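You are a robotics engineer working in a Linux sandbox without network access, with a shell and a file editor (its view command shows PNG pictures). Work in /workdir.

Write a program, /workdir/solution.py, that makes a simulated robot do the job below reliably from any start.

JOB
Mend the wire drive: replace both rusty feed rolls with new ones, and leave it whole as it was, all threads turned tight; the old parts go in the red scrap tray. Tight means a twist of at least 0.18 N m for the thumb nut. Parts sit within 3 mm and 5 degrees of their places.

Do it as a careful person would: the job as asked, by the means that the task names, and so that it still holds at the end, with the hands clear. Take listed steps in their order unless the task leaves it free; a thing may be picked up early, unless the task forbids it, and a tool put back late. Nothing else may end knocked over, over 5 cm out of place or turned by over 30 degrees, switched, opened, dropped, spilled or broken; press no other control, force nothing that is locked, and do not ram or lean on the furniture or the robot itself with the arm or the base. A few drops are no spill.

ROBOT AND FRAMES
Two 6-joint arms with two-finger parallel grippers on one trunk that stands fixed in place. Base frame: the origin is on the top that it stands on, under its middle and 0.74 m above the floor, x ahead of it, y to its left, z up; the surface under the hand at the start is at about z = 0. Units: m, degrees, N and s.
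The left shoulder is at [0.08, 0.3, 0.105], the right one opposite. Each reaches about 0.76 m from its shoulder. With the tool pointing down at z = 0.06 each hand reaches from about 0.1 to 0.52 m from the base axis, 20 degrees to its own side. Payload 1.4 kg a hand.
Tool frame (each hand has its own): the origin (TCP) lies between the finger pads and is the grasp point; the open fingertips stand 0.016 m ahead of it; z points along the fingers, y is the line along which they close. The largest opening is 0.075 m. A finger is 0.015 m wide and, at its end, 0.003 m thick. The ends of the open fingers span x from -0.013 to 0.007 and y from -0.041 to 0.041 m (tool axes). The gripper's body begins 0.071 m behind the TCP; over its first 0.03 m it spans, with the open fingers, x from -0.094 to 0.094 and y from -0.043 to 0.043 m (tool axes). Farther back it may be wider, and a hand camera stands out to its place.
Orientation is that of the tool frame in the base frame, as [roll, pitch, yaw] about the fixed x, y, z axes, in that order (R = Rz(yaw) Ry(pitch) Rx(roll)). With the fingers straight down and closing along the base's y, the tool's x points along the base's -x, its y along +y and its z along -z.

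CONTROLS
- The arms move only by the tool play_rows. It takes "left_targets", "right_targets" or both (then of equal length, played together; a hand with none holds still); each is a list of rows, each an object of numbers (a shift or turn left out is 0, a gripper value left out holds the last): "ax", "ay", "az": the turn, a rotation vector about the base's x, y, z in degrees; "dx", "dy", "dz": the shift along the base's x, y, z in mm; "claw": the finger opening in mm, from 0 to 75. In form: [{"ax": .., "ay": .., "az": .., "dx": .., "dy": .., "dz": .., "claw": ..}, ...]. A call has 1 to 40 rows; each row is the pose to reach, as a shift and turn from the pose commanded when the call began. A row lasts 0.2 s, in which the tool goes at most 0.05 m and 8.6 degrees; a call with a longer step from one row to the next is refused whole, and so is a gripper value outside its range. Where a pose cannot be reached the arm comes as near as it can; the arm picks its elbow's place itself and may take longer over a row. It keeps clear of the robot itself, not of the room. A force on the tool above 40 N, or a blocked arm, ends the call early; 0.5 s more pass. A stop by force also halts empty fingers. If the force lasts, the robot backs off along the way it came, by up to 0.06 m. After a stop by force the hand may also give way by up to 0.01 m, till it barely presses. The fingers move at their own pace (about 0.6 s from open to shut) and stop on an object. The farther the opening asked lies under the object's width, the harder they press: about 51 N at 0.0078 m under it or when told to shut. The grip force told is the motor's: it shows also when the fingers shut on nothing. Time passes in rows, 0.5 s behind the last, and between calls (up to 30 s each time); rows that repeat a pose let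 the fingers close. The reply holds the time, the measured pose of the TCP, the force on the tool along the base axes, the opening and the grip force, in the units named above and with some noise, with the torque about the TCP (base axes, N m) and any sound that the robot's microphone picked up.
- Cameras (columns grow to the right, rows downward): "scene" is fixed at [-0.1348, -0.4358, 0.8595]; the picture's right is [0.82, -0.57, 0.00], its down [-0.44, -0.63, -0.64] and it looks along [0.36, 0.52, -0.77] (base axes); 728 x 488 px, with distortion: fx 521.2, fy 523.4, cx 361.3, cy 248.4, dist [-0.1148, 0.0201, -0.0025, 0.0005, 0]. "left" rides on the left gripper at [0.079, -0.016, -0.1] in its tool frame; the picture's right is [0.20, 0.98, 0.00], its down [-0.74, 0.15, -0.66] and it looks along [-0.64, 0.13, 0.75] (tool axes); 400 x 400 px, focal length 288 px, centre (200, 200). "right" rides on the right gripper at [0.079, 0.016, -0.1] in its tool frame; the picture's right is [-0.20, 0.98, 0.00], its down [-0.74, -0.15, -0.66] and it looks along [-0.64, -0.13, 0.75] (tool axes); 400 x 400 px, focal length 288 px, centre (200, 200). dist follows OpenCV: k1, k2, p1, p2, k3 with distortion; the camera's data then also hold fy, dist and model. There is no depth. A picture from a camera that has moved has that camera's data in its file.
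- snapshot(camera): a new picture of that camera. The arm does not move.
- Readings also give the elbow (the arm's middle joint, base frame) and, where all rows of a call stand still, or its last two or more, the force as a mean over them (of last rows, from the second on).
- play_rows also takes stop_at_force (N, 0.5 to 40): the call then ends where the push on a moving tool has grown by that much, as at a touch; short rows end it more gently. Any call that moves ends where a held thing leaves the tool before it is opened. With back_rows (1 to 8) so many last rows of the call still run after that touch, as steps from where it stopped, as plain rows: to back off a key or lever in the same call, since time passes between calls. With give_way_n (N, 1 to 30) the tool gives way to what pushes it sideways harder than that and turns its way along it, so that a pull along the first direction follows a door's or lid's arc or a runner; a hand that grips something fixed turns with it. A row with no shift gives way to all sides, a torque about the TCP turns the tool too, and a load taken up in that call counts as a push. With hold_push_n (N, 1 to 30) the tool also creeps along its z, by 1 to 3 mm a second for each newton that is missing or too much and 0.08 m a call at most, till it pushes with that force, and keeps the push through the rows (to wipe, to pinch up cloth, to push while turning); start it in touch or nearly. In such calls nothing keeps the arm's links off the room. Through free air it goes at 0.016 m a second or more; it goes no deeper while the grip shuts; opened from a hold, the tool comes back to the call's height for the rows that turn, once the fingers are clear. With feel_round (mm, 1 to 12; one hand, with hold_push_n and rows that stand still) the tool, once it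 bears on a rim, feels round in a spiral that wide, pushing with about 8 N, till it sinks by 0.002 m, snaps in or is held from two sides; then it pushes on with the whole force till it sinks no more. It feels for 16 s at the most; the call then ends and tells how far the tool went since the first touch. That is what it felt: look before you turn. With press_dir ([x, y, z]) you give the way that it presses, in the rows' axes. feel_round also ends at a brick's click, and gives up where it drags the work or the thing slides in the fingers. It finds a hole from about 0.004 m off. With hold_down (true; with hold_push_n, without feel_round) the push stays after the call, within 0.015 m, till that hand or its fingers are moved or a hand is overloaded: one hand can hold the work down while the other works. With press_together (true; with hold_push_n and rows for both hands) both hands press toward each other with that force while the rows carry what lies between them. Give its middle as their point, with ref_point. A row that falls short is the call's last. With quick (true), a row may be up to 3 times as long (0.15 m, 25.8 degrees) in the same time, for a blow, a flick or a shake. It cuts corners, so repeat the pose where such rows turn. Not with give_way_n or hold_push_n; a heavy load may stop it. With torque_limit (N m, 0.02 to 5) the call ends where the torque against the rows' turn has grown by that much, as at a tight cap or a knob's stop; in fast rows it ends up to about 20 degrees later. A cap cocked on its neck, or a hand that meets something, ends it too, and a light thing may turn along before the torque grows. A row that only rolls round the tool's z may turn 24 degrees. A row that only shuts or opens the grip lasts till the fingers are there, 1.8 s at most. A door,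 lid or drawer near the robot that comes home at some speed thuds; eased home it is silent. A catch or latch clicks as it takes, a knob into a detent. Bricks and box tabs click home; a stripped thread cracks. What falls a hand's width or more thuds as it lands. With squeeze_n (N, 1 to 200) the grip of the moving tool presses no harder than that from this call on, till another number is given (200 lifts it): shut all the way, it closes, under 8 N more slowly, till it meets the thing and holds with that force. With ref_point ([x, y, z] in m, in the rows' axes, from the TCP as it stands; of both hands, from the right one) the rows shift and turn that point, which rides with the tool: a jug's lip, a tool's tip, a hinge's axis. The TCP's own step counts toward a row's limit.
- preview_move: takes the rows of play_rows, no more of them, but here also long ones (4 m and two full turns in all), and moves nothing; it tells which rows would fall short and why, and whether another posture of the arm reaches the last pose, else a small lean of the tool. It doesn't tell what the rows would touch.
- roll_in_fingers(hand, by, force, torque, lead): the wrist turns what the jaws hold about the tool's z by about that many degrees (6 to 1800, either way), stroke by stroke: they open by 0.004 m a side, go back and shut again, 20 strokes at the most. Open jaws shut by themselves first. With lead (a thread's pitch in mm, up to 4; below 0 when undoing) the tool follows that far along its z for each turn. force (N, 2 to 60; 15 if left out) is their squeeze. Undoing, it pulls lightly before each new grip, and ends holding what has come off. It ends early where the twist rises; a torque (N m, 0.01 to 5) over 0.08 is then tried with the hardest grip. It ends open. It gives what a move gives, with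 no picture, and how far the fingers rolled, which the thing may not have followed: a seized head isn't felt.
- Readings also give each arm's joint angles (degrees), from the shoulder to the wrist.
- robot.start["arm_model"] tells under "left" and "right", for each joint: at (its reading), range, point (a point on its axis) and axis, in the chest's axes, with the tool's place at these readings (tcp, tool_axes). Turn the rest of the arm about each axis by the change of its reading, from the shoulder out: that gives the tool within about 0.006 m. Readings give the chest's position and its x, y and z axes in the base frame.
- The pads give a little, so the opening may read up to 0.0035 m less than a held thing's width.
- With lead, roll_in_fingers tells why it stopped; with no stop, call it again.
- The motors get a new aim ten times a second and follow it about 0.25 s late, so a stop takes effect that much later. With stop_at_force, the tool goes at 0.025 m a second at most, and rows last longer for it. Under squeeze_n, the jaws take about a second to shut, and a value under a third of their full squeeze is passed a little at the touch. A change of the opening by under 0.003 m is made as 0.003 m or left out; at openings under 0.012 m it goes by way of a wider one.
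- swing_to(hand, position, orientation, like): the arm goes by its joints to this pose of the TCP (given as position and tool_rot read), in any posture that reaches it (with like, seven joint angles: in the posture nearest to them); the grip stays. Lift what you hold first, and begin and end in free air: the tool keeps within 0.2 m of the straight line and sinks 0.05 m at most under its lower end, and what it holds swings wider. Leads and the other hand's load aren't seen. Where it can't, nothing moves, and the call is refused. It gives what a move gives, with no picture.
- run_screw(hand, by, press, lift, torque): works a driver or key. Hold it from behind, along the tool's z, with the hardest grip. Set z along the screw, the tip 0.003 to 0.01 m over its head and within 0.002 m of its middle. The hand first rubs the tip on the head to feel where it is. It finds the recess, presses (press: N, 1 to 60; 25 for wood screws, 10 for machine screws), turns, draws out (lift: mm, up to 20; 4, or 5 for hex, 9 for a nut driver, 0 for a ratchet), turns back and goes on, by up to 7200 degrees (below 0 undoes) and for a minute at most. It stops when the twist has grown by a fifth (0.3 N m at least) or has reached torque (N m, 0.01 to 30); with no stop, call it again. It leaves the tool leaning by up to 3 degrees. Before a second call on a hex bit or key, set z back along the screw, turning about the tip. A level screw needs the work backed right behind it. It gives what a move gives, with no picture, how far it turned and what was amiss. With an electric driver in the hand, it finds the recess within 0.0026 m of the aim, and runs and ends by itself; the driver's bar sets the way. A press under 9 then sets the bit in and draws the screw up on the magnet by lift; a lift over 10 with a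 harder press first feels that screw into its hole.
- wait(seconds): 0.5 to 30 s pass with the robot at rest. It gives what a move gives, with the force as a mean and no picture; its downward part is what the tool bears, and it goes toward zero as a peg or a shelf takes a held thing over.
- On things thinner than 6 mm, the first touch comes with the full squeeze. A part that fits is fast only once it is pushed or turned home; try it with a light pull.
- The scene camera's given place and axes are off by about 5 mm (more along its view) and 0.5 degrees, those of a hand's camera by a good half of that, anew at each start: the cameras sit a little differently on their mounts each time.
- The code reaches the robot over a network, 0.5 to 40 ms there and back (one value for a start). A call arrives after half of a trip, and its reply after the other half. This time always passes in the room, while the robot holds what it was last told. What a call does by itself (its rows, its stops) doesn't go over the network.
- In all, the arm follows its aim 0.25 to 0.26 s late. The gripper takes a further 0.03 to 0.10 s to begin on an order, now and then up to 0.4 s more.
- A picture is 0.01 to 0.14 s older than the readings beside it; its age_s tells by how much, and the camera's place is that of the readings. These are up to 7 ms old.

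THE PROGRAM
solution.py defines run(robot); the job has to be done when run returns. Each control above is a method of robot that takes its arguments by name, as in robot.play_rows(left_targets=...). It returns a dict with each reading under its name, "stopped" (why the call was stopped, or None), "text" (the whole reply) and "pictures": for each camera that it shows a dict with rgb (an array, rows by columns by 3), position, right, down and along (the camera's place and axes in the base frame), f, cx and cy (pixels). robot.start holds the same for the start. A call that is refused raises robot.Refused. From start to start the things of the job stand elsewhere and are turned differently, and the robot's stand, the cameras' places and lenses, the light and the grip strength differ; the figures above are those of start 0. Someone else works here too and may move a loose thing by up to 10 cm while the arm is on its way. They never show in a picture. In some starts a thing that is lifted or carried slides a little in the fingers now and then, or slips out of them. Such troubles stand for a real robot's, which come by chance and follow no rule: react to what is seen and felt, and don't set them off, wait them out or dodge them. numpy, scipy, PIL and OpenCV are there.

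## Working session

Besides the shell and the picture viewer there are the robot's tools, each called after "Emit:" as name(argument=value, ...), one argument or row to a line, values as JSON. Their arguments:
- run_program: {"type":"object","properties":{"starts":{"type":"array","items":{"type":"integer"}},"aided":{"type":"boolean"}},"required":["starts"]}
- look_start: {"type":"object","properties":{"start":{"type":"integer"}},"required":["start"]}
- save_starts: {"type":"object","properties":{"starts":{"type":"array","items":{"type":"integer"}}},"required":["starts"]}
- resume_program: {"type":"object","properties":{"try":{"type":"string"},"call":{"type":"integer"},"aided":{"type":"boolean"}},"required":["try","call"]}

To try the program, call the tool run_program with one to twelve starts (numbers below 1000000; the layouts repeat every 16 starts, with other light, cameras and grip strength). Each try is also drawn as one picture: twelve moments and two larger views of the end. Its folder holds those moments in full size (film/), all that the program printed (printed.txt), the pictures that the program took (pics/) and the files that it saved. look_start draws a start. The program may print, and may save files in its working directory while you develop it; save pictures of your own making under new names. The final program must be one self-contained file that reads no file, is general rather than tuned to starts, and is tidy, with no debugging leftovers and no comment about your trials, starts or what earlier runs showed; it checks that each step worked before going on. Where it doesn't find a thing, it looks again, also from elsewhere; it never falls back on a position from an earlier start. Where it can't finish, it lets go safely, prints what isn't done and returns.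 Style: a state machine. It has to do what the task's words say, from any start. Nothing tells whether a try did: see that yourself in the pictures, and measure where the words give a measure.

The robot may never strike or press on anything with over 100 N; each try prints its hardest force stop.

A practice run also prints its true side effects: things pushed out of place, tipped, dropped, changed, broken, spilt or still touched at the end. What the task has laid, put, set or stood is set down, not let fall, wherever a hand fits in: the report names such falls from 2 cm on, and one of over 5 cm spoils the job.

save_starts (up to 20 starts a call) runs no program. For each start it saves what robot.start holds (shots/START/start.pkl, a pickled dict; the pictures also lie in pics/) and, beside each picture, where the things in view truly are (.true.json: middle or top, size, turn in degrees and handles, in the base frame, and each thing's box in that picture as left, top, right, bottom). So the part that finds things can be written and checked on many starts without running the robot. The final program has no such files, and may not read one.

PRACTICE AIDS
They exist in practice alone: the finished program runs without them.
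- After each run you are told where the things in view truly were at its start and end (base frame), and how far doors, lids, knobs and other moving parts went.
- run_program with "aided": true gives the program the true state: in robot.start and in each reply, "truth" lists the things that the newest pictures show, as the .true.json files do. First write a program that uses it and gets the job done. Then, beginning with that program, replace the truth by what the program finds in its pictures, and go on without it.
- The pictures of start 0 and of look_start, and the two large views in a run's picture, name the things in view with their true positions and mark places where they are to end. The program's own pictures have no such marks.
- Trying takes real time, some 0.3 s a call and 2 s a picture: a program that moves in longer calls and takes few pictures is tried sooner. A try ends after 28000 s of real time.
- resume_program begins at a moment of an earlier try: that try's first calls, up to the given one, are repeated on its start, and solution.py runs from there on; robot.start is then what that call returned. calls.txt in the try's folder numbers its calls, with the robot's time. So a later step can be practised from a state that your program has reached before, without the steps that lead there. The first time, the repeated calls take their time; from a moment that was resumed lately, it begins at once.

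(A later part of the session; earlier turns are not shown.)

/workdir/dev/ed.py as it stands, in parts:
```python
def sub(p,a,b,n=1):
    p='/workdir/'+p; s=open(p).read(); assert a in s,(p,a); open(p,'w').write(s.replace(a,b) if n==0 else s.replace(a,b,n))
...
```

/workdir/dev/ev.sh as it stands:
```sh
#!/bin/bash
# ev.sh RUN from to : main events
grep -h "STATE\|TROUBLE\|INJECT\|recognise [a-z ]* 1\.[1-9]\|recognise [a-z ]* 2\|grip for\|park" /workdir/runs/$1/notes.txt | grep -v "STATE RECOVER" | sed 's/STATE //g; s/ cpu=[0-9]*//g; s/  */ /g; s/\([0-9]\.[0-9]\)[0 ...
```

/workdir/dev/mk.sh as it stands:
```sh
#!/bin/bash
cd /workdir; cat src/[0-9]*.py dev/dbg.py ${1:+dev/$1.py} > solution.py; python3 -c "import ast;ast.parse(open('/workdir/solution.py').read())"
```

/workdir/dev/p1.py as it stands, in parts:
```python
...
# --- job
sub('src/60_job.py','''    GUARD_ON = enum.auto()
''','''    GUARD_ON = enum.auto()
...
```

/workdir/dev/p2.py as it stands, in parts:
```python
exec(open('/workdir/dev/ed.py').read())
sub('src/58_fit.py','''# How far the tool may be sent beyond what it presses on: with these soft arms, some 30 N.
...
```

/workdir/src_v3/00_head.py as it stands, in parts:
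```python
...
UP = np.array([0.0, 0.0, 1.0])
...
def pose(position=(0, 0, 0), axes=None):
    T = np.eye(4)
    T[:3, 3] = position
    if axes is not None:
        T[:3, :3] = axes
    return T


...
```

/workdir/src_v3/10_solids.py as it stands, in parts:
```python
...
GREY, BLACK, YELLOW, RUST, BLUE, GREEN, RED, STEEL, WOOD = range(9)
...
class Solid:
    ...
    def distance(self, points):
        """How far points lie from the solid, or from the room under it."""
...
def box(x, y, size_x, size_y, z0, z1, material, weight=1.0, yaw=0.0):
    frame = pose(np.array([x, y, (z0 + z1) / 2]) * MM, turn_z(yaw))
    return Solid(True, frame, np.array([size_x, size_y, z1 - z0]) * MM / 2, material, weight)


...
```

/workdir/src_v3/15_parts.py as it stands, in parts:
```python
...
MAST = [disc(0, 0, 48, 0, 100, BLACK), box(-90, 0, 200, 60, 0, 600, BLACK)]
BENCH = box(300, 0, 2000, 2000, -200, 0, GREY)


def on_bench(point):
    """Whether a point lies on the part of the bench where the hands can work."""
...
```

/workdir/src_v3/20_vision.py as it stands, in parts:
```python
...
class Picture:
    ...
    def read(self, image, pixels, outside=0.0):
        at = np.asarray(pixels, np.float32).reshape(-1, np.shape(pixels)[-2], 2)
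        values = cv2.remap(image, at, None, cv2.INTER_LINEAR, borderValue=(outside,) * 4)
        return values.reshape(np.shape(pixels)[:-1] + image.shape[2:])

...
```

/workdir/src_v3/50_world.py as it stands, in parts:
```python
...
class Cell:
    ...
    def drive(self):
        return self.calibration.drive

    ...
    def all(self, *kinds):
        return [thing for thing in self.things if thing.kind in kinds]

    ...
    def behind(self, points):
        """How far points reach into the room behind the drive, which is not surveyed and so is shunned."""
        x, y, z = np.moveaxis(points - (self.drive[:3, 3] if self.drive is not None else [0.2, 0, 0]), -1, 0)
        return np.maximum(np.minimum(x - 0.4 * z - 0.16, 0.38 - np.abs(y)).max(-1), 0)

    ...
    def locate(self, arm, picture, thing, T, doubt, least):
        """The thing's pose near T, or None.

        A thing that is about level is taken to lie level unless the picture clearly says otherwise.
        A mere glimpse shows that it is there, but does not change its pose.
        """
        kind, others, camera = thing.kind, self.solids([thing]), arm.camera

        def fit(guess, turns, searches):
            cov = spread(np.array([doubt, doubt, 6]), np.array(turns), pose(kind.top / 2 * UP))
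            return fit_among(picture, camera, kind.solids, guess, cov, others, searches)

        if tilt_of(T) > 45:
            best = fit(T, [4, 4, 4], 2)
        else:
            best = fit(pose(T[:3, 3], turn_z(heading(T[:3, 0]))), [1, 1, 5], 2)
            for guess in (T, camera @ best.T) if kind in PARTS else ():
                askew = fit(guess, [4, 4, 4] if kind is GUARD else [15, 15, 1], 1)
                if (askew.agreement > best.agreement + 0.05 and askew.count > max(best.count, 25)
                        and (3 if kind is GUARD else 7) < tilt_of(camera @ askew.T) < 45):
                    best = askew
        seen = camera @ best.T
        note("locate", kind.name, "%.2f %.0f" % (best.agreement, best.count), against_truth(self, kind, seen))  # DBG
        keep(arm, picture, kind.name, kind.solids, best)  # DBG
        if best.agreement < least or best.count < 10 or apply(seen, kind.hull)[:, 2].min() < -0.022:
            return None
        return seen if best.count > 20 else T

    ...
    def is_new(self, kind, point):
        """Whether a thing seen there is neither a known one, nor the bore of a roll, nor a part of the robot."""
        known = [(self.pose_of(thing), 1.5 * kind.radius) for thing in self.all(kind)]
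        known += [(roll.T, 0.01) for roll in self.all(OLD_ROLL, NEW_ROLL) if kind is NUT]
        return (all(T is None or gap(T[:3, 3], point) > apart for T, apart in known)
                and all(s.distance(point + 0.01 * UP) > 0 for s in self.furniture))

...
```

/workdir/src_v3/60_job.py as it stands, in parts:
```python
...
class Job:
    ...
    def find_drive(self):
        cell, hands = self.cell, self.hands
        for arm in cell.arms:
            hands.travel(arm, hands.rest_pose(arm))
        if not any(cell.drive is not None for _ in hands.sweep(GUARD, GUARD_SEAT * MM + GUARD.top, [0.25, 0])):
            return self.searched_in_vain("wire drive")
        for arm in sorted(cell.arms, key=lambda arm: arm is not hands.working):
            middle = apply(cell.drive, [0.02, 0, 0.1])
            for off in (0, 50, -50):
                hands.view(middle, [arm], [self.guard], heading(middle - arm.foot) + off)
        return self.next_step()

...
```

```bash
cd /workdir; cat src/25_fallen.py; cat dev/x6.py; cat dev/r3.py; ls runs | grep "^02[5-7]"
```

```text
# ---------------------------------------------------------------------------
# Things that have fallen, and may lie any way up
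# ---------------------------------------------------------------------------

class Sight:
    """The pixels of a picture that have a kind's colour and belong to none of the known solids."""

    def __init__(self, picture, camera, kind, known):
        self.picture, self.camera, self.kind, self.known = picture, camera, kind, known
        pixels = np.stack(np.meshgrid(*(np.arange(0, n, 2) for n in picture.size)), -1)
        self.rays = unit(picture.rays(pixels)) @ camera[:3, :3].T
        self.depth, index, _ = cast(known + [BENCH], camera[:3, 3], self.rays)
        alike = np.isin(index, [i for i, s in enumerate(known) if s.material == kind.colour])
        self.counts = picture.free[::2, ::2] & ~ndimage.binary_dilation(alike.reshape(pixels.shape[:2]))
        self.shown = (picture.share(kind.colour)[::2, ::2] > 0.5) & self.counts

    def blobs(self):
        """The middles of the nearby patches that are about as large as the thing."""
        kind = self.kind
        whole = ndimage.binary_opening(ndimage.binary_closing(self.shown, iterations=2))
        labels, count = ndimage.label(ndimage.binary_dilation(whole))
        for label in range(1, count + 1):
            on = ((labels == label) & self.shown).ravel()
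            ray = unit(self.rays[on].sum(0))
            if ray[2] < -0.3:
                depth = np.percentile(self.depth[on], 30) + kind.top / 2 / ray[2]
                area = on.sum() * (2 * depth / self.picture.focal[0] / kind.radius) ** 2
                if depth < 0.45 and kind.patch[0] < area < kind.patch[1]:
                    yield self.camera[:3, 3] + depth * ray

    def overlap(self, poses, point):
        """For each pose near the point: the areas of the meet and of the union of its outline and the patch."""
        kind, eye = self.kind, self.camera[:3, 3]
        aside = np.linalg.norm(np.cross(self.rays, point - eye), axis=1)
        near = np.flatnonzero(self.counts.ravel() & (aside < 1.3 * kind.radius + 0.012))
        near = np.random.default_rng(0).permutation(near)[:600]
        origins = np.einsum("ni,nij->nj", eye - poses[:, :3, 3], poses[:, :3, :3])
        depth, index, _ = cast(kind.solids, np.repeat(origins, len(near), 0),
                               (self.rays[near] @ poses[:, :3, :3]).reshape(-1, 3))
        coloured = np.array([s.material == kind.colour for s in kind.solids] + [False])[index]
        drawn = np.where(coloured, depth, np.inf).reshape(len(poses), -1) < self.depth[near] + 8 * MM
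        shown = self.shown.ravel()[near]
        return np.array([(drawn & shown).sum(1), (drawn | shown).sum(1) + 1])

    def nut_marks(self, T):
        """How plainly the groove round a nut at T and the hole under it show (below 0 if they are not there)."""
        picture, eye = self.picture, self.camera[:3, 3]
        radial = turn(np.outer(np.radians(range(0, 360, 10)), UP))[:, 0]
        bright, total = picture.look[..., 0].copy(), 0.0
        for mark, normal, besides in ((14.2 * radial + 8.3 * UP, radial, (3 * UP, -3 * UP)),
                                      (1.0 * radial, -UP, (6 * radial, 9 * radial))):
            points = apply(T, mark * MM)
            facing = (unit(eye - points) * (normal @ T[:3, :3].T)).sum(1)
            pixels = [picture.project(apply(inv(self.camera) @ T, (mark + d) * MM)) for d in (0, *besides)]
            seen = (facing > 0.2) & picture.shows(pixels[0]) & (cast(self.known, eye, points - eye)[0] > 0.97)
            darker = (np.minimum(*(picture.read(bright, p) for p in pixels[1:]))
                      - picture.read(cv2.erode(bright, np.ones((2, 2))), pixels[0] + 0.5))
            total += np.mean(seen * (np.clip(darker / 0.25, 0, 1) - 0.4))
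        return total


def match_outlines(sights, kind, point):
    """The pose near a point whose outline best matches the patches of all sights, by a random search."""
    random = np.random.default_rng(0)
    size = 0.005 + 0.1 * kind.radius

    def poses(middles, axes):
        T = np.tile(np.eye(4), (len(middles), 1, 1))
        T[:, :3, :3], T[:, :3, 3] = axes, middles - axes @ kind.middle
        return T

    def score(middles, axes):
        meet, union = sum(sight.overlap(poses(middles, axes), point) for sight in sights)
        return meet / union

    middles, axes = point + random.normal(0, size, (600, 3)), Rotation.random(600, 0).as_matrix()
    best = np.argsort(-score(middles, axes))
    for step, kept in zip(np.geomspace(1, 0.1, 16), [24] * 6 + [12] * 4 + [6] * 6):
        moves = random.normal(0, step, (240, 6)) * random.random((240, 1))
        moves[:kept] = 0
        parents = np.resize(best[:kept], 240)
        middles, axes = middles[parents] + size * moves[:, :3], turn(0.5 * moves[:, 3:]) @ axes[parents]
        scores = score(middles, axes)
        best = scores.reshape(-1, kept).argmax(0) * kept + np.arange(kept)
        best = best[np.argsort(-scores[best])]
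    return poses(middles, axes)[best[0]]


def recognise(sights, kind, point, studs):
    """The pose of a thing near a point, or None if the sights don't show one there.

    A nut's outline tells little, so each way that it could lie is tried against its marks.
    """
    guesses = [match_outlines(sights, kind, point)]
    point = apply(guesses[0], kind.middle)
    if kind is NUT:
        ways = [(90, yaw) for yaw in range(0, 180, 15)] + [(45, yaw) for yaw in range(0, 360, 45)]
        if min(gap(point, stud) for stud in studs) < 6 * MM:
            ways = []
        guesses = [pose(point, turn_z(yaw) @ turn([0, np.radians(tilt), 0])) @ pose(-kind.middle)
                   for tilt, yaw in [(0, 0)] + ways]
    options = []
    for guess in guesses:
        cov = spread(5, 3 if kind is NUT else 6, pose(kind.middle))
        fits = [fit_among(s.picture, s.camera, kind.solids, guess, cov, s.known) for s in sights]
        poses = [s.camera @ fit.T for s, fit in zip(sights, fits)]
        meet, union = sum(s.overlap(T[None], point) for s, T in zip(sights, poses))[:, 0]
        counts = np.array([fit.count for fit in fits]) + 1e-6
        score = meet / union + np.average([fit.agreement for fit in fits], weights=counts)
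        for flip in (np.eye(4), pose(2 * kind.middle, turn([np.pi, 0, 0])))[:1 if kind is GUARD else 2]:
            T = poses[counts.argmax()] @ flip
            if kind is NUT:
                marks = np.mean([s.nut_marks(seen @ flip) for s, seen in zip(sights, poses)])
                options.append((score + 1.5 * marks - 0.1 * (20 < tilt_of(guess) < 70), meet / union, T))
            else:
                options.append((score + 0.01 * T[2, 2], meet / union, T))
    score, overlap, T = max(options, key=lambda option: option[0])
    note("recognise", kind.name, " | ".join("%.2f %.2f t%.0f h%.0f" % (o[0], o[1], tilt_of(o[2]), heading(o[2][:3, 2])) for o in sorted(options, key=lambda o: -o[0])[:3]), against_truth(None, kind, T))  # DBG
    return T if score > 1.15 and overlap > 0.48 else None


import sys
def experiment(job):
    st=job.robot.start
    natural=False
    for s in NATURAL:
        o=pickle.load(open('/workdir/shots/%d/start.pkl'%s,'rb'))
        if np.allclose(o['left_position'],st['left_position'],atol=2e-4) and np.allclose(o['right_position'],st['right_position'],atol=2e-4): natural=True
    rng=np.random.default_rng(int(abs(st['left_position'][0])*1e5+abs(st['right_position'][2])*1e7))
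    left=[0 if natural or st['t']>0.5 else 3]; pending=[None]
    note('INJECT budget',left[0])
    _play,_lift=Arm.play,Hands.lift
    def lift(self,arm,thing,height,grip):
        pending[0]=None
        if left[0] and rng.random()<0.3: pending[0]=('rise',rng.uniform(0.3,1)) if rng.random()<0.55 else ('travel',rng.random())
        _lift(self,arm,thing,height,grip)
    def play(self,postures,claw=None,**options):
        if SPY[0].last['t']>2300+st['t']: raise SystemError('time cap')
        if pending[0] and self.held and sys._getframe(1).f_code.co_name==pending[0][0]:
            mode,frac=pending[0]; pending[0]=None; left[0]-=1
            _play(self,postures[:max(1,int(frac*len(postures)))])
            held=self.held; note('INJECT',held.kind.name,mode,job.cell.pose_of(held)[:3,3]/MM)
            self.held=None; self.stay(claw=min(OPEN,self.width+0.012)); self.stay(claw=0); self.held=held
            raise Trouble('injected slip')
        _play(self,postures,claw,**options)
    Arm.play,Hands.lift=play,lift
    job.run()
NATURAL=[42,43,35,46]
import sys
B=sys.argv[1:]; sys.argv=sys.argv[:1]
__name__='x'
exec(open('/workdir/dev/shots.py').read())
G=pickle.load(open('/workdir/dev/falls.pkl','rb'))
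def sights(name,views):
    out=[]
    for v in views:
        pic=load(v['f']); mask_gripper(pic,v['mount'],v['width'])
        out.append(Sight(pic,v['camera'],KINDS[name],[Solid(*s) for s in v['known']]))
    return out
done=set()
for d,name,views in G:
    if name not in [b.replace('_',' ') for b in B]: continue
    t=views[0]['truth']; c=np.array(t[0]); kind=KINDS[name]
    if 'all' not in B and (d,tuple(c)) in done: continue
    done.add((d,tuple(c)))
    t0=time.time(); ss=sights(name,views)
    bl=[p for s in ss for p in s.blobs()]
    print(d[-7:],views[0]['n'],name,t,'seen in',[int(any(np.linalg.norm(p-c)<0.02+0.3*kind.radius for p in s.blobs())) for s in ss],len(bl))
    if 'false' in B:
        fs=[]
        for p in bl:
            if np.linalg.norm(p-c)>0.04 and on_bench(p) and all(gap(p,q)>0.03 for q in fs) and sum(s.picture.shows(s.picture.project(apply(inv(s.camera),p[None])))[0] for s in ss)>1: fs.append(p); print('   false',(apply(inv(views[0]['drive']),p)*1e3).astype(int),end=' '); recognise(ss,kind,p)
        continue
    point=min(bl,key=lambda p:np.linalg.norm(p-c))
    T=recognise(ss,kind,point)
025_start32
025_start33
025_start34
025_start35
025_start37
025_start39
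025_start42
025_start43
025_start46
025_start47
025_start48
025_start49
026_start0
026_start1
026_start10
026_start11
026_start12
026_start14
026_start2
026_start3
026_start4
026_start7
026_start8
026_start9
027_start35
027_start42
027_start43
027_start46
027_start64
027_start65
027_start66
027_start67
027_start68
027_start69
027_start71
027_start72
```

```bash
cd /workdir; cat src/10_solids.py; sed -n 1,140p src/20_vision.py
```

```text
# ---------------------------------------------------------------------------
# Solid models
# ---------------------------------------------------------------------------

GREY, BLACK, YELLOW, RUST, BLUE, GREEN, RED, STEEL, WOOD = range(9)
# Look of each material beside the grey bench: log brightness, redness, yellowness.
LOOKS = np.array([[0.0, 0.0, 0.0], [-1.2, 0.0, 0.0], [-0.05, 0.27, 1.3], [-0.6, 0.29, 0.31], [-0.1, -0.4, -0.65],
                  [-0.9, -0.56, -0.21], [-0.35, 0.92, 0.52], [0.1, 0.0, 0.0], [0.1, 0.23, 0.44]])
# Of the coloured materials: the least chroma, the hue, and how far that may stray (degrees).
TINTS = {YELLOW: (0.58, 82, 14), RUST: (0.23, 47, 9), BLUE: (0.25, -122, 18), GREEN: (0.25, -159, 16),
         RED: (0.6, 29.5, 10), WOOD: (0.29, 62.5, 7)}
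ALONG_X = turn([0, np.pi / 2, 0])
ALONG_Y = turn([np.pi / 2, 0, 0])


class Solid:
    """A box, or a tube about its own z.  Sizes are half sizes; of a tube: radius, bore, length."""

    def __init__(self, is_box, frame, size, material, weight):
        self.is_box, self.frame, self.size = is_box, frame, np.asarray(size, float)
        self.material, self.weight = material, weight

    def moved(self, T, weight=1.0):
        return Solid(self.is_box, T @ self.frame, self.size, self.material, self.weight * weight)

    def hit(self, origin, rays):
        """How far each ray goes till it meets the solid (inf if it misses), and the face met."""
        o = (origin - self.frame[:3, 3]) @ self.frame[:3, :3]
        d = rays @ self.frame[:3, :3]
        d = np.where(np.abs(d) < 1e-9, 1e-9, d)
        slab_in = (-np.sign(d) * self.size - o) / d
        slab_out = (np.sign(d) * self.size - o) / d
        if self.is_box:
            near = slab_in.max(1)
            return np.where((near < slab_out.min(1)) & (near > 0), near, np.inf), slab_in.argmax(1)
        a, b, c = (u[..., 0] * v[..., 0] + u[..., 1] * v[..., 1] for u, v in ((d, d), (d, o), (o, o)))
        root = b * b - a * (c - self.size[0] ** 2)
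        half = np.sqrt(np.maximum(root, 0))
        near = np.maximum((-b - half) / a, slab_in[:, 2])
        far = np.minimum((-b + half) / a, slab_out[:, 2])
        face = np.where(near > slab_in[:, 2], 0, 2)
        if self.size[1] > 0:
            in_bore = a * near ** 2 + 2 * b * near + c < self.size[1] ** 2
            wall = (-b + np.sqrt(np.maximum(b * b - a * (c - self.size[1] ** 2), 0))) / a
            near, face = np.where(in_bore, wall, near), np.where(in_bore, 1, face)
        return np.where((root > 0) & (near < far) & (near > 0), near, np.inf), face

    def distance(self, points):
        """How far points lie from the solid, or from the room under it."""
        points = np.maximum(points, [-np.inf, -np.inf, self.frame[2, 3]])
        p = np.abs((points - self.frame[:3, 3]) @ self.frame[:3, :3])
        if self.is_box:
            out = p - self.size
        else:
            out = np.stack([np.hypot(p[..., 0], p[..., 1]), p[..., 2]], -1) - self.size[::2]
        return np.linalg.norm(np.maximum(out, 0), axis=-1) + np.minimum(out.max(-1), 0)

    def outline(self, eye, step):
        """Points along the edges and contours, their tangents, and which edge each lies on."""
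        lines, circles = [], []
        if self.is_box:
            for i in range(3):
                for s, t in ((1, 1), (1, -1), (-1, 1), (-1, -1)):
                    middle = np.roll([0.0, s, t], i) * self.size
                    lines.append((middle, np.eye(3)[i], self.size[i]))
        else:
            radius, bore, length = self.size
            circles = [(r, z) for r in (radius, bore) if r > 0 for z in (length, -length)]
            o = (eye - self.frame[:3, 3]) @ self.frame[:3, :3]
            if np.hypot(o[0], o[1]) > radius:
                spread = np.arccos(radius / np.hypot(o[0], o[1]))
                for a in np.arctan2(o[1], o[0]) + np.array([spread, -spread]):
                    lines.append((radius * np.array([np.cos(a), np.sin(a), 0]), UP, length))
        points, tangents = [np.zeros((0, 3))], [np.zeros((0, 3))]
        for middle, along, length in lines:
            n = int(2 * length / step)
            points.append(middle + np.outer((np.arange(n) - (n - 1) / 2) * step, along))
            tangents.append(np.tile(along, (n, 1)))
        for r, z in circles:
            a = np.linspace(0, 2 * np.pi, max(10, int(2 * np.pi * r / step)), endpoint=False)
            points.append(np.c_[r * np.cos(a), r * np.sin(a), np.full(len(a), z)])
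            tangents.append(np.c_[-np.sin(a), np.cos(a), np.zeros(len(a))])
        edge = np.concatenate([np.full(len(p), i) for i, p in enumerate(points)])
        return apply(self.frame, np.vstack(points)), np.vstack(tangents) @ self.frame[:3, :3].T, edge


def box(x, y, size_x, size_y, z0, z1, material, weight=1.0, yaw=0.0):
    frame = pose(np.array([x, y, (z0 + z1) / 2]) * MM, turn_z(yaw))
    return Solid(True, frame, np.array([size_x, size_y, z1 - z0]) * MM / 2, material, weight)


def disc(x, y, radius, z0, z1, material, weight=1.0, bore=0.0):
    frame = pose(np.array([x, y, (z0 + z1) / 2]) * MM)
    return Solid(False, frame, np.array([radius, bore, (z1 - z0) / 2]) * MM, material, weight)


def rod(middle, axes, radius, length, material, weight=1.0):
    return Solid(False, pose(np.array(middle) * MM, axes), np.array([radius, 0, length / 2]) * MM,
                 material, weight)


def placed(solids, T, weight=1.0):
    """The solids at pose T; with weight 0 they only hide what lies behind them."""
    return [s.moved(T, weight) for s in solids]


def cast(solids, origin, rays):
    """For each ray the depth, the index of the solid met (-1 for none) and its face."""
    depth = np.full(len(rays), np.inf)
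    index, face = np.full(len(rays), -1), np.zeros(len(rays), int)
    for i, solid in enumerate(solids):
        d, f = solid.hit(origin, rays)
        nearer = d < depth
        depth[nearer], index[nearer], face[nearer] = d[nearer], i, f[nearer]
    return depth, index, face


# ---------------------------------------------------------------------------
# Pictures, and fitting solids to them
# ---------------------------------------------------------------------------

class Picture:
    """A camera picture.  Its colours are reckoned against the grey of the bench."""

    def __init__(self, data):
        self.rgb = np.asarray(data["rgb"], np.float32)
        self.size = self.rgb.shape[1::-1]
        self.focal = np.array([data["f"], data.get("fy", data["f"])], float)
        self.centre = np.array([data["cx"], data["cy"]], float) - 0.5
        self.dist = np.asarray(data.get("dist", np.zeros(5)), float)
        self.given = pose(data["position"], np.c_[data["right"], data["down"], data["along"]])
        self.free = np.ones(self.rgb.shape[:2], bool)
        self.balance()

    def balance(self):
        logs = np.log(cv2.GaussianBlur(self.rgb, (0, 0), 0.8) + 8)
        tint = np.dstack([logs[..., 0] - logs[..., 1], logs[..., :2].mean(2) - logs[..., 2]])
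        bright = logs.mean(2)
        greyish = self.free & (np.abs(tint).max(2) < 0.3) & (bright > np.log(60))
        if greyish.sum() < 500:
            grey = np.full(3, np.log(125.0))
        else:
            grey = np.median(logs[greyish], axis=0)
        self.look = self.channels(logs - grey)
        self.shade = self.channels(cv2.GaussianBlur(self.rgb, (0, 0), 0.6) / np.exp(grey))
        self.odds_cache = {}

    @staticmethod
    def channels(c):
        return np.stack([c.mean(-1), c[..., 0] - c[..., 1], c[..., :2].mean(-1) - c[..., 2]],
                        -1).astype(np.float32)

    def project(self, points):
        """Pixels of points that are given in the camera's frame."""
        xy = points[..., :2] / np.maximum(points[..., 2:], 1e-3)
        if self.dist.any():
            k1, k2, p1, p2, k3 = self.dist
            x, y = xy[..., 0], xy[..., 1]
            r2 = np.minimum(x * x + y * y, 2.0)
            k = 1 + r2 * (k1 + r2 * (k2 + r2 * k3))
            xy = np.stack([x * k + 2 * p1 * x * y + p2 * (r2 + 2 * x * x),
                           y * k + p1 * (r2 + 2 * y * y) + 2 * p2 * x * y], -1)
        return xy * self.focal + self.centre

    def rays(self, pixels):
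        xy = (np.asarray(pixels, float).reshape(-1, 2) - self.centre) / self.focal
        if self.dist.any():
            xy = cv2.undistortPoints(xy[:, None], np.eye(3), self.dist)[:, 0]
        return np.c_[xy, np.ones(len(xy))]

    def read(self, image, pixels, outside=0.0):
        at = np.asarray(pixels, np.float32).reshape(-1, np.shape(pixels)[-2], 2)
        values = cv2.remap(image, at, None, cv2.INTER_LINEAR, borderValue=(outside,) * 4)
        return values.reshape(np.shape(pixels)[:-1] + image.shape[2:])

    def shows(self, pixels):
        return self.read(self.free.astype(np.float32), pixels) > 0.99

    def share(self, material):
        """For each pixel, how surely it has that material's colour (0 to 1)."""
        bright, red, yellow = np.moveaxis(self.look, -1, 0)
        chroma = np.hypot(red, yellow)

        def over(value, limit, soft):
            return 0.5 + 0.5 * np.tanh((value - limit) / soft)

        if material in TINTS:
            least, hue, stray = TINTS[material]
            off_hue = np.abs(wrap(np.degrees(np.arctan2(yellow, red)) - hue))
            return over(chroma, least, least / 4) * over(-off_hue, -stray, stray / 3)
        if material == BLACK:
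            return over(-bright, 0.55, 0.2) * over(-chroma, -0.22, 0.08)
        return over(bright, -0.55, 0.2) * over(-chroma, -0.25, 0.08)

    def odds(self, material, blur):
        """A blurred map of how much each pixel speaks for the material."""
        material = GREY if material == STEEL else material
        if (material, blur) not in self.odds_cache:
            share = self.share(material)
            usual = np.clip(share[self.free].mean(), 0.1, 0.7)
            odds = np.where(self.free, share - usual, 0).astype(np.float32)
            self.odds_cache[material, blur] = cv2.GaussianBlur(odds, (0, 0), blur)
        return self.odds_cache[material, blur]


def twist_map(T):
    """Carries a small motion from a frame into the frame in which that frame has pose T."""
    A = np.zeros((6, 6))
    A[:3, :3] = A[3:, 3:] = T[:3, :3]
    A[:3, 3:] = np.cross(T[:3, 3], T[:3, :3].T).T
    return A


def spread(shift_mm, turn_degrees, at=None):
    """The covariance of a pose, from its deviations along and about the axes of the frame at."""
    sigma = np.r_[np.ones(3) * shift_mm * MM, np.ones(3) * np.radians(turn_degrees)]
    A = np.eye(6) if at is None else twist_map(at)
    return A @ np.diag(sigma ** 2) @ A.T


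def colour_probes(picture, solids, T, hiding):
    """For each material: points of the model that should show it (weight > 0) or not (< 0)."""
    own = placed(solids, T)
    corners = np.vstack([s.outline(np.zeros(3), 0.01)[0] for s in own])
    pixels = picture.project(corners[corners[:, 2] > 0.02])
    if not len(pixels):
        return []
    margin = 0.15 * np.ptp(np.clip(pixels, 0, picture.size), axis=0).max() + 2
    low = np.maximum(pixels.min(0) - margin, -60)
    high = np.minimum(pixels.max(0) + margin, np.array(picture.size) + 60)
    if (high - low < 4).any():
        return []
    step = np.sqrt(np.prod(high - low) / 5000)
    grid = np.stack(np.meshgrid(*(np.arange(a, b, step) for a, b in zip(low, high))), -1)
    rays = picture.rays(grid)
    depth, index, _ = cast(own + list(hiding), np.zeros(3), rays)
    inside = (index >= 0) & (index < len(own))
    if not inside.any():
        return []
    distance, nearest = ndimage.distance_transform_edt(~inside.reshape(grid.shape[:2]), return_indices=True)
    depth = depth.reshape(grid.shape[:2])[tuple(nearest)].ravel()
    around = np.flatnonzero((index < 0) & (distance.ravel() * step < margin))
    random = np.random.default_rng(0)
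    probes = []
    for material in {s.material for s in solids if s.weight > 0}:
        on = np.flatnonzero(np.isin(index, [i for i, s in enumerate(solids) if s.material == material]))
        if len(on) < 4:
            continue
        groups = [(on, 1.0)] + ([(around, -0.7)] if material != STEEL and len(around) else [])
        for group, sign in groups:
            group = random.permutation(group)[:150]
            probes.append((material, apply(inv(T), rays[group] * depth[group, None]), sign * np.sqrt(len(on))))
    return probes


def search_pose(picture, solids, T, cov, hiding, seed):
    """A coarse pose in the camera's frame: the one near T whose surfaces meet the right colours."""
```

```bash
cd /workdir; python3 - <<'E'
exec(open('dev/ed.py').read())
sub('src/50_world.py','''        A mere glimpse shows that it is there, but does not change its pose.''','''        A mere glimpse shows that a known thing is there, but does not change its pose.''')
sub('src/50_world.py','return seen if best.count > 20 else T','return seen if best.count > 20 or thing.T is None else T')
sub('src/50_world.py','all(s.distance(point + 0.01 * UP) > 0 for s in self.furniture)','all(s.distance(point + 0.01 * UP) > 0.016 for s in self.furniture)')
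sub('src/50_world.py','(self.drive[:3, 3] if self.drive is not None else [0.2, 0, 0])','(self.drive[:3, 3] if self.drive is not None else AHEAD)')
sub('src/60_job.py','GUARD.top, [0.25, 0])','GUARD.top, AHEAD)')
sub('src/15_parts.py','BENCH = box(300, 0, 2000, 2000, -200, 0, GREY)\n','BENCH = box(300, 0, 2000, 2000, -200, 0, GREY)\n# The middle of the part of the bench that both hands reach.\nAHEAD = np.array([0.2, 0.0, 0.0])\n')
E
for f in $(grep -l "left the tool" runs/0[12]*/notes.txt); do grep -H "left the tool" $f | grep TROUBLE | cut -c1-110; done | sed 's/runs.//; s/.notes.txt//' | tail -30; cat dev/dbg.py | head -80
```

```text
024_start40:#313 TROUBLE ROLL_ON stopped in row 8 (left hand): the held thing left the tool; th
025_start37:#315 TROUBLE SCRAP_ROLL stopped in row 7 (left hand): the held thing left the tool;
025_start42:#38 TROUBLE GUARD_OFF stopped in row 13 (right hand): the held thing left the tool;
027_start42:#330 TROUBLE ROLL_ON stopped in row 9 (right hand): the held thing left the tool; t
027_start46:#59 TROUBLE GUARD_OFF stopped in row 9 (left hand): the held thing left the tool; t
027_start46:#738 TROUBLE PUT_ASIDE stopped in row 33 (right hand): the held thing left the tool
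028_start105:#353 TROUBLE SCRAP_ROLL stopped in row 10 (left hand): the held thing left the too
029_start115:#327 TROUBLE SCRAP_ROLL stopped in row 6 (left hand): the held thing left the tool
029_start119:#38 TROUBLE GUARD_OFF stopped in row 6 (left hand): the held thing left the tool; 
import pickle, os, time, glob, traceback
np.set_printoptions(precision=1,suppress=True,linewidth=200)
ROWS={}; KEPT=[]; SPY=[None]
def mmdeg(v): return np.array(v)*np.r_[[1e3]*3,[57.296]*3]
def note(*a):
    s='#%d '%SPY[0].n+' '.join(str(x) for x in a)
    with open('notes.txt','a') as f: f.write(s+'\n')
def keep(arm,picture,tag,solids,fit):
    KEPT.append(dict(n=SPY[0].n,side=arm.side,tag=tag,T=fit.T,info=fit.info,joints=arm.joints,ag=fit.agreement,count=fit.count,camera=arm.camera,mount=arm.mount,width=arm.width,held=arm.held and arm.held.kind.name,args=[[plain(s) for s in FITS[0][0]],FITS[0][1],FITS[0][2],[plain(s) for s in FITS[0][3]],FITS[0][4]]))
FITS=[]
def plain(s): return (s.is_box,s.frame,s.size,s.material,s.weight)
NAMES={'guard':'roll guard','rusty roll':'rusty feed roll','new roll':'new feed roll','thumb nut':'thumb nut','scrap tray':'red scrap tray','peg board':'peg board'}
def against_truth(cell,kind,T):
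    c=apply(T,[0,0,kind.hull[:,2].max()/2]); s='at %s tilt %.0f'%(c*1e3,angle_between(T[:3,2],UP))
    ts=[t for t in SPY[0].truth if t['name']==NAMES[kind.name] and 'centre' in t]
    if ts:
        t=min(ts,key=lambda t:gap(t['centre'],c)); s+=' err %s t%d'%((c-t['centre'])*1e3,t['tilt'])
    return s
def nut_truth(arm):
    if SPY[0].truth:
        arm.picture(); note('nut truth',[(t['centre'][2],t['yaw']) for t in SPY[0].truth if t['name']=='thumb nut' and gap(t['centre'],arm.pose[:3,3])<0.03],'yaw %.0f'%arm.yaw_of(arm.pose))
class Spy:
    def __init__(s,robot):
        s.r=robot; s.start=robot.start; s.Refused=robot.Refused; s.last=robot.start; s.n=0; s.truth=robot.start.get('truth',[]); SPY[0]=s
    def __getstate__(s): return {'n':s.n}
    def _c(s,name,**k):
        r=getattr(s.r,name)(**k); s.n+=1
        if name!='snapshot':
            s.last=r
            for side in ('left','right'):
                if side+'_targets' in k:
                    rows=k[side+'_targets']
                    with open('moves.txt','a') as f: f.write('#%d %s %d rows to %s | p %s j %s w %.1f F %s M %s\n'%(s.n,side[0],len(rows),np.array(list(rows[-1].values())),np.array(r[side+'_position'])*1e3,np.delete(r[side+'_joint angles'],2),r[side+'_width']*1e3,r[side+'_contact_force'],r[side+'_torque']))
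                    ROWS[s.n]=rows
            ex=[l for l in r['text'].split('\n') if l and not l.startswith(('left_','right_','chest','t:','truth')) and 'joints allow' not in l]
            ex=[e for e in ex if not e.startswith('stops so far')]
            if ex: note('TXT',[e[:200] for e in ex])
        if 'truth' in r: s.truth=r['truth']
        return r
    def play_rows(s,**k): return s._c('play_rows',**k)
    def snapshot(s,**k): return s._c('snapshot',**k)
    def wait(s,**k): return s._c('wait',**k)
KINDS={k.name:k for k in (GUARD,OLD_ROLL,NEW_ROLL,NUT,TRAY,BOARD)}
class Pk(pickle.Pickler):
    def persistent_id(s,o):
        if isinstance(o,Kind): return ('kind',o.name)
        if isinstance(o,Spy): return ('spy',)
        if isinstance(o,State): return ('state',o.name)
        if isinstance(o,type) and globals().get(o.__name__) is o: return ('class',o.__name__)
class Upk(pickle.Unpickler):
    def persistent_load(s,p): return {'kind':lambda:KINDS[p[1]],'spy':lambda:SPY[0],'state':lambda:State[p[1]],'class':lambda:globals()[p[1]]}[p[0]]()
def checkpoint(job):
    note('STATE',job.state.name,'t=%.0f'%SPY[0].last['t'],'cpu=%.0f'%time.process_time())
    for a in job.cell.arms: a.reply={k:v for k,v in a.reply.items() if k!='pictures'}
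    with open('ck_%d.pkl'%SPY[0].n,'wb') as f: Pk(f).dump((SPY[0].last['t'],SPY[0].n,job))
def restore(robot):
    best=None
    for f in glob.glob('/workdir/runs/*/ck_*.pkl'):
        try: t,n,job=Upk(open(f,'rb')).load()
        except Exception as e: continue
        a=job.hands.working or job.cell.arms[0]
        d=np.abs(np.array(a.reply[a.side+'_position'])-robot.start[a.side+'_position']).max()+abs(t-robot.start['t'])*1e-4
        if best is None or d<best[0]: best=(d,f,n,job)
    print('restored',best[:3]); robot.n=best[2]
    return best[3]
def run(robot):
    robot=Spy(robot)
    try:
        job=restore(robot) if robot.start['t']>0.5 else Job(robot)
        (globals().get('experiment') or Job.run)(job)
    except Exception: print(traceback.format_exc()[-1500:])
    finally: pickle.dump(KEPT,open('kept.pkl','wb')); pickle.dump(ROWS,open('rows.pkl','wb'))
```

```bash
cd /workdir; grep -H "left the tool\|has slipped" runs/*/printed.txt | sed 's/runs.//; s/.printed.txt//; s/; the commanded.*//' | cut -c1-120 | tail -30; dev/ev.sh 027_start46 700 760 | head; ls runs | wc -l
```

```text
024_start40:ROLL_ON: stopped in row 8 (left hand): the held thing left the tool
025_start37:SCRAP_ROLL: stopped in row 7 (left hand): the held thing left the tool
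025_start42:GUARD_OFF: stopped in row 13 (right hand): the held thing left the tool
026_start1:<run_path>.Trouble: stopped in row 7 (right hand): the held thing left the tool
026_start2:<run_path>.Trouble: stopped in row 10 (left hand): the held thing left the tool
027_start42:ROLL_ON: stopped in row 9 (right hand): the held thing left the tool
027_start46:GUARD_OFF: stopped in row 9 (left hand): the held thing left the tool
027_start46:PUT_ASIDE: stopped in row 33 (right hand): the held thing left the tool
028_start105:SCRAP_ROLL: stopped in row 10 (left hand): the held thing left the tool
029_start115:SCRAP_ROLL: stopped in row 6 (left hand): the held thing left the tool
029_start119:GUARD_OFF: stopped in row 6 (left hand): the held thing left the tool
#732 TROUBLE NUT_ON the right hand does not get to its place
#737 PUT_ASIDE t=1055
#737 park nut [ 200. -500. 0.] -54.2 tilt 0
#738 TROUBLE PUT_ASIDE stopped in row 33 (right hand): the held thing left the tool; the commanded pose is now the measured one
#743 FIND_PARTS t=1069
#753 recognise nut 1.84 0.76 t94 h51 | 1.59 0.74 t94 h54 at [ 318.1 -470.6 11.7] tilt 94 err [ -5.9 -10.6 -2.3] t90
#753 NUT_ON t=1085
#753 grip for nut inf None
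#753 grip for nut 5.4 (right, r60, w34, h-129, 0.029)
110
```

```bash
cd /workdir; dev/mk.sh
```

```text
(no output)
```

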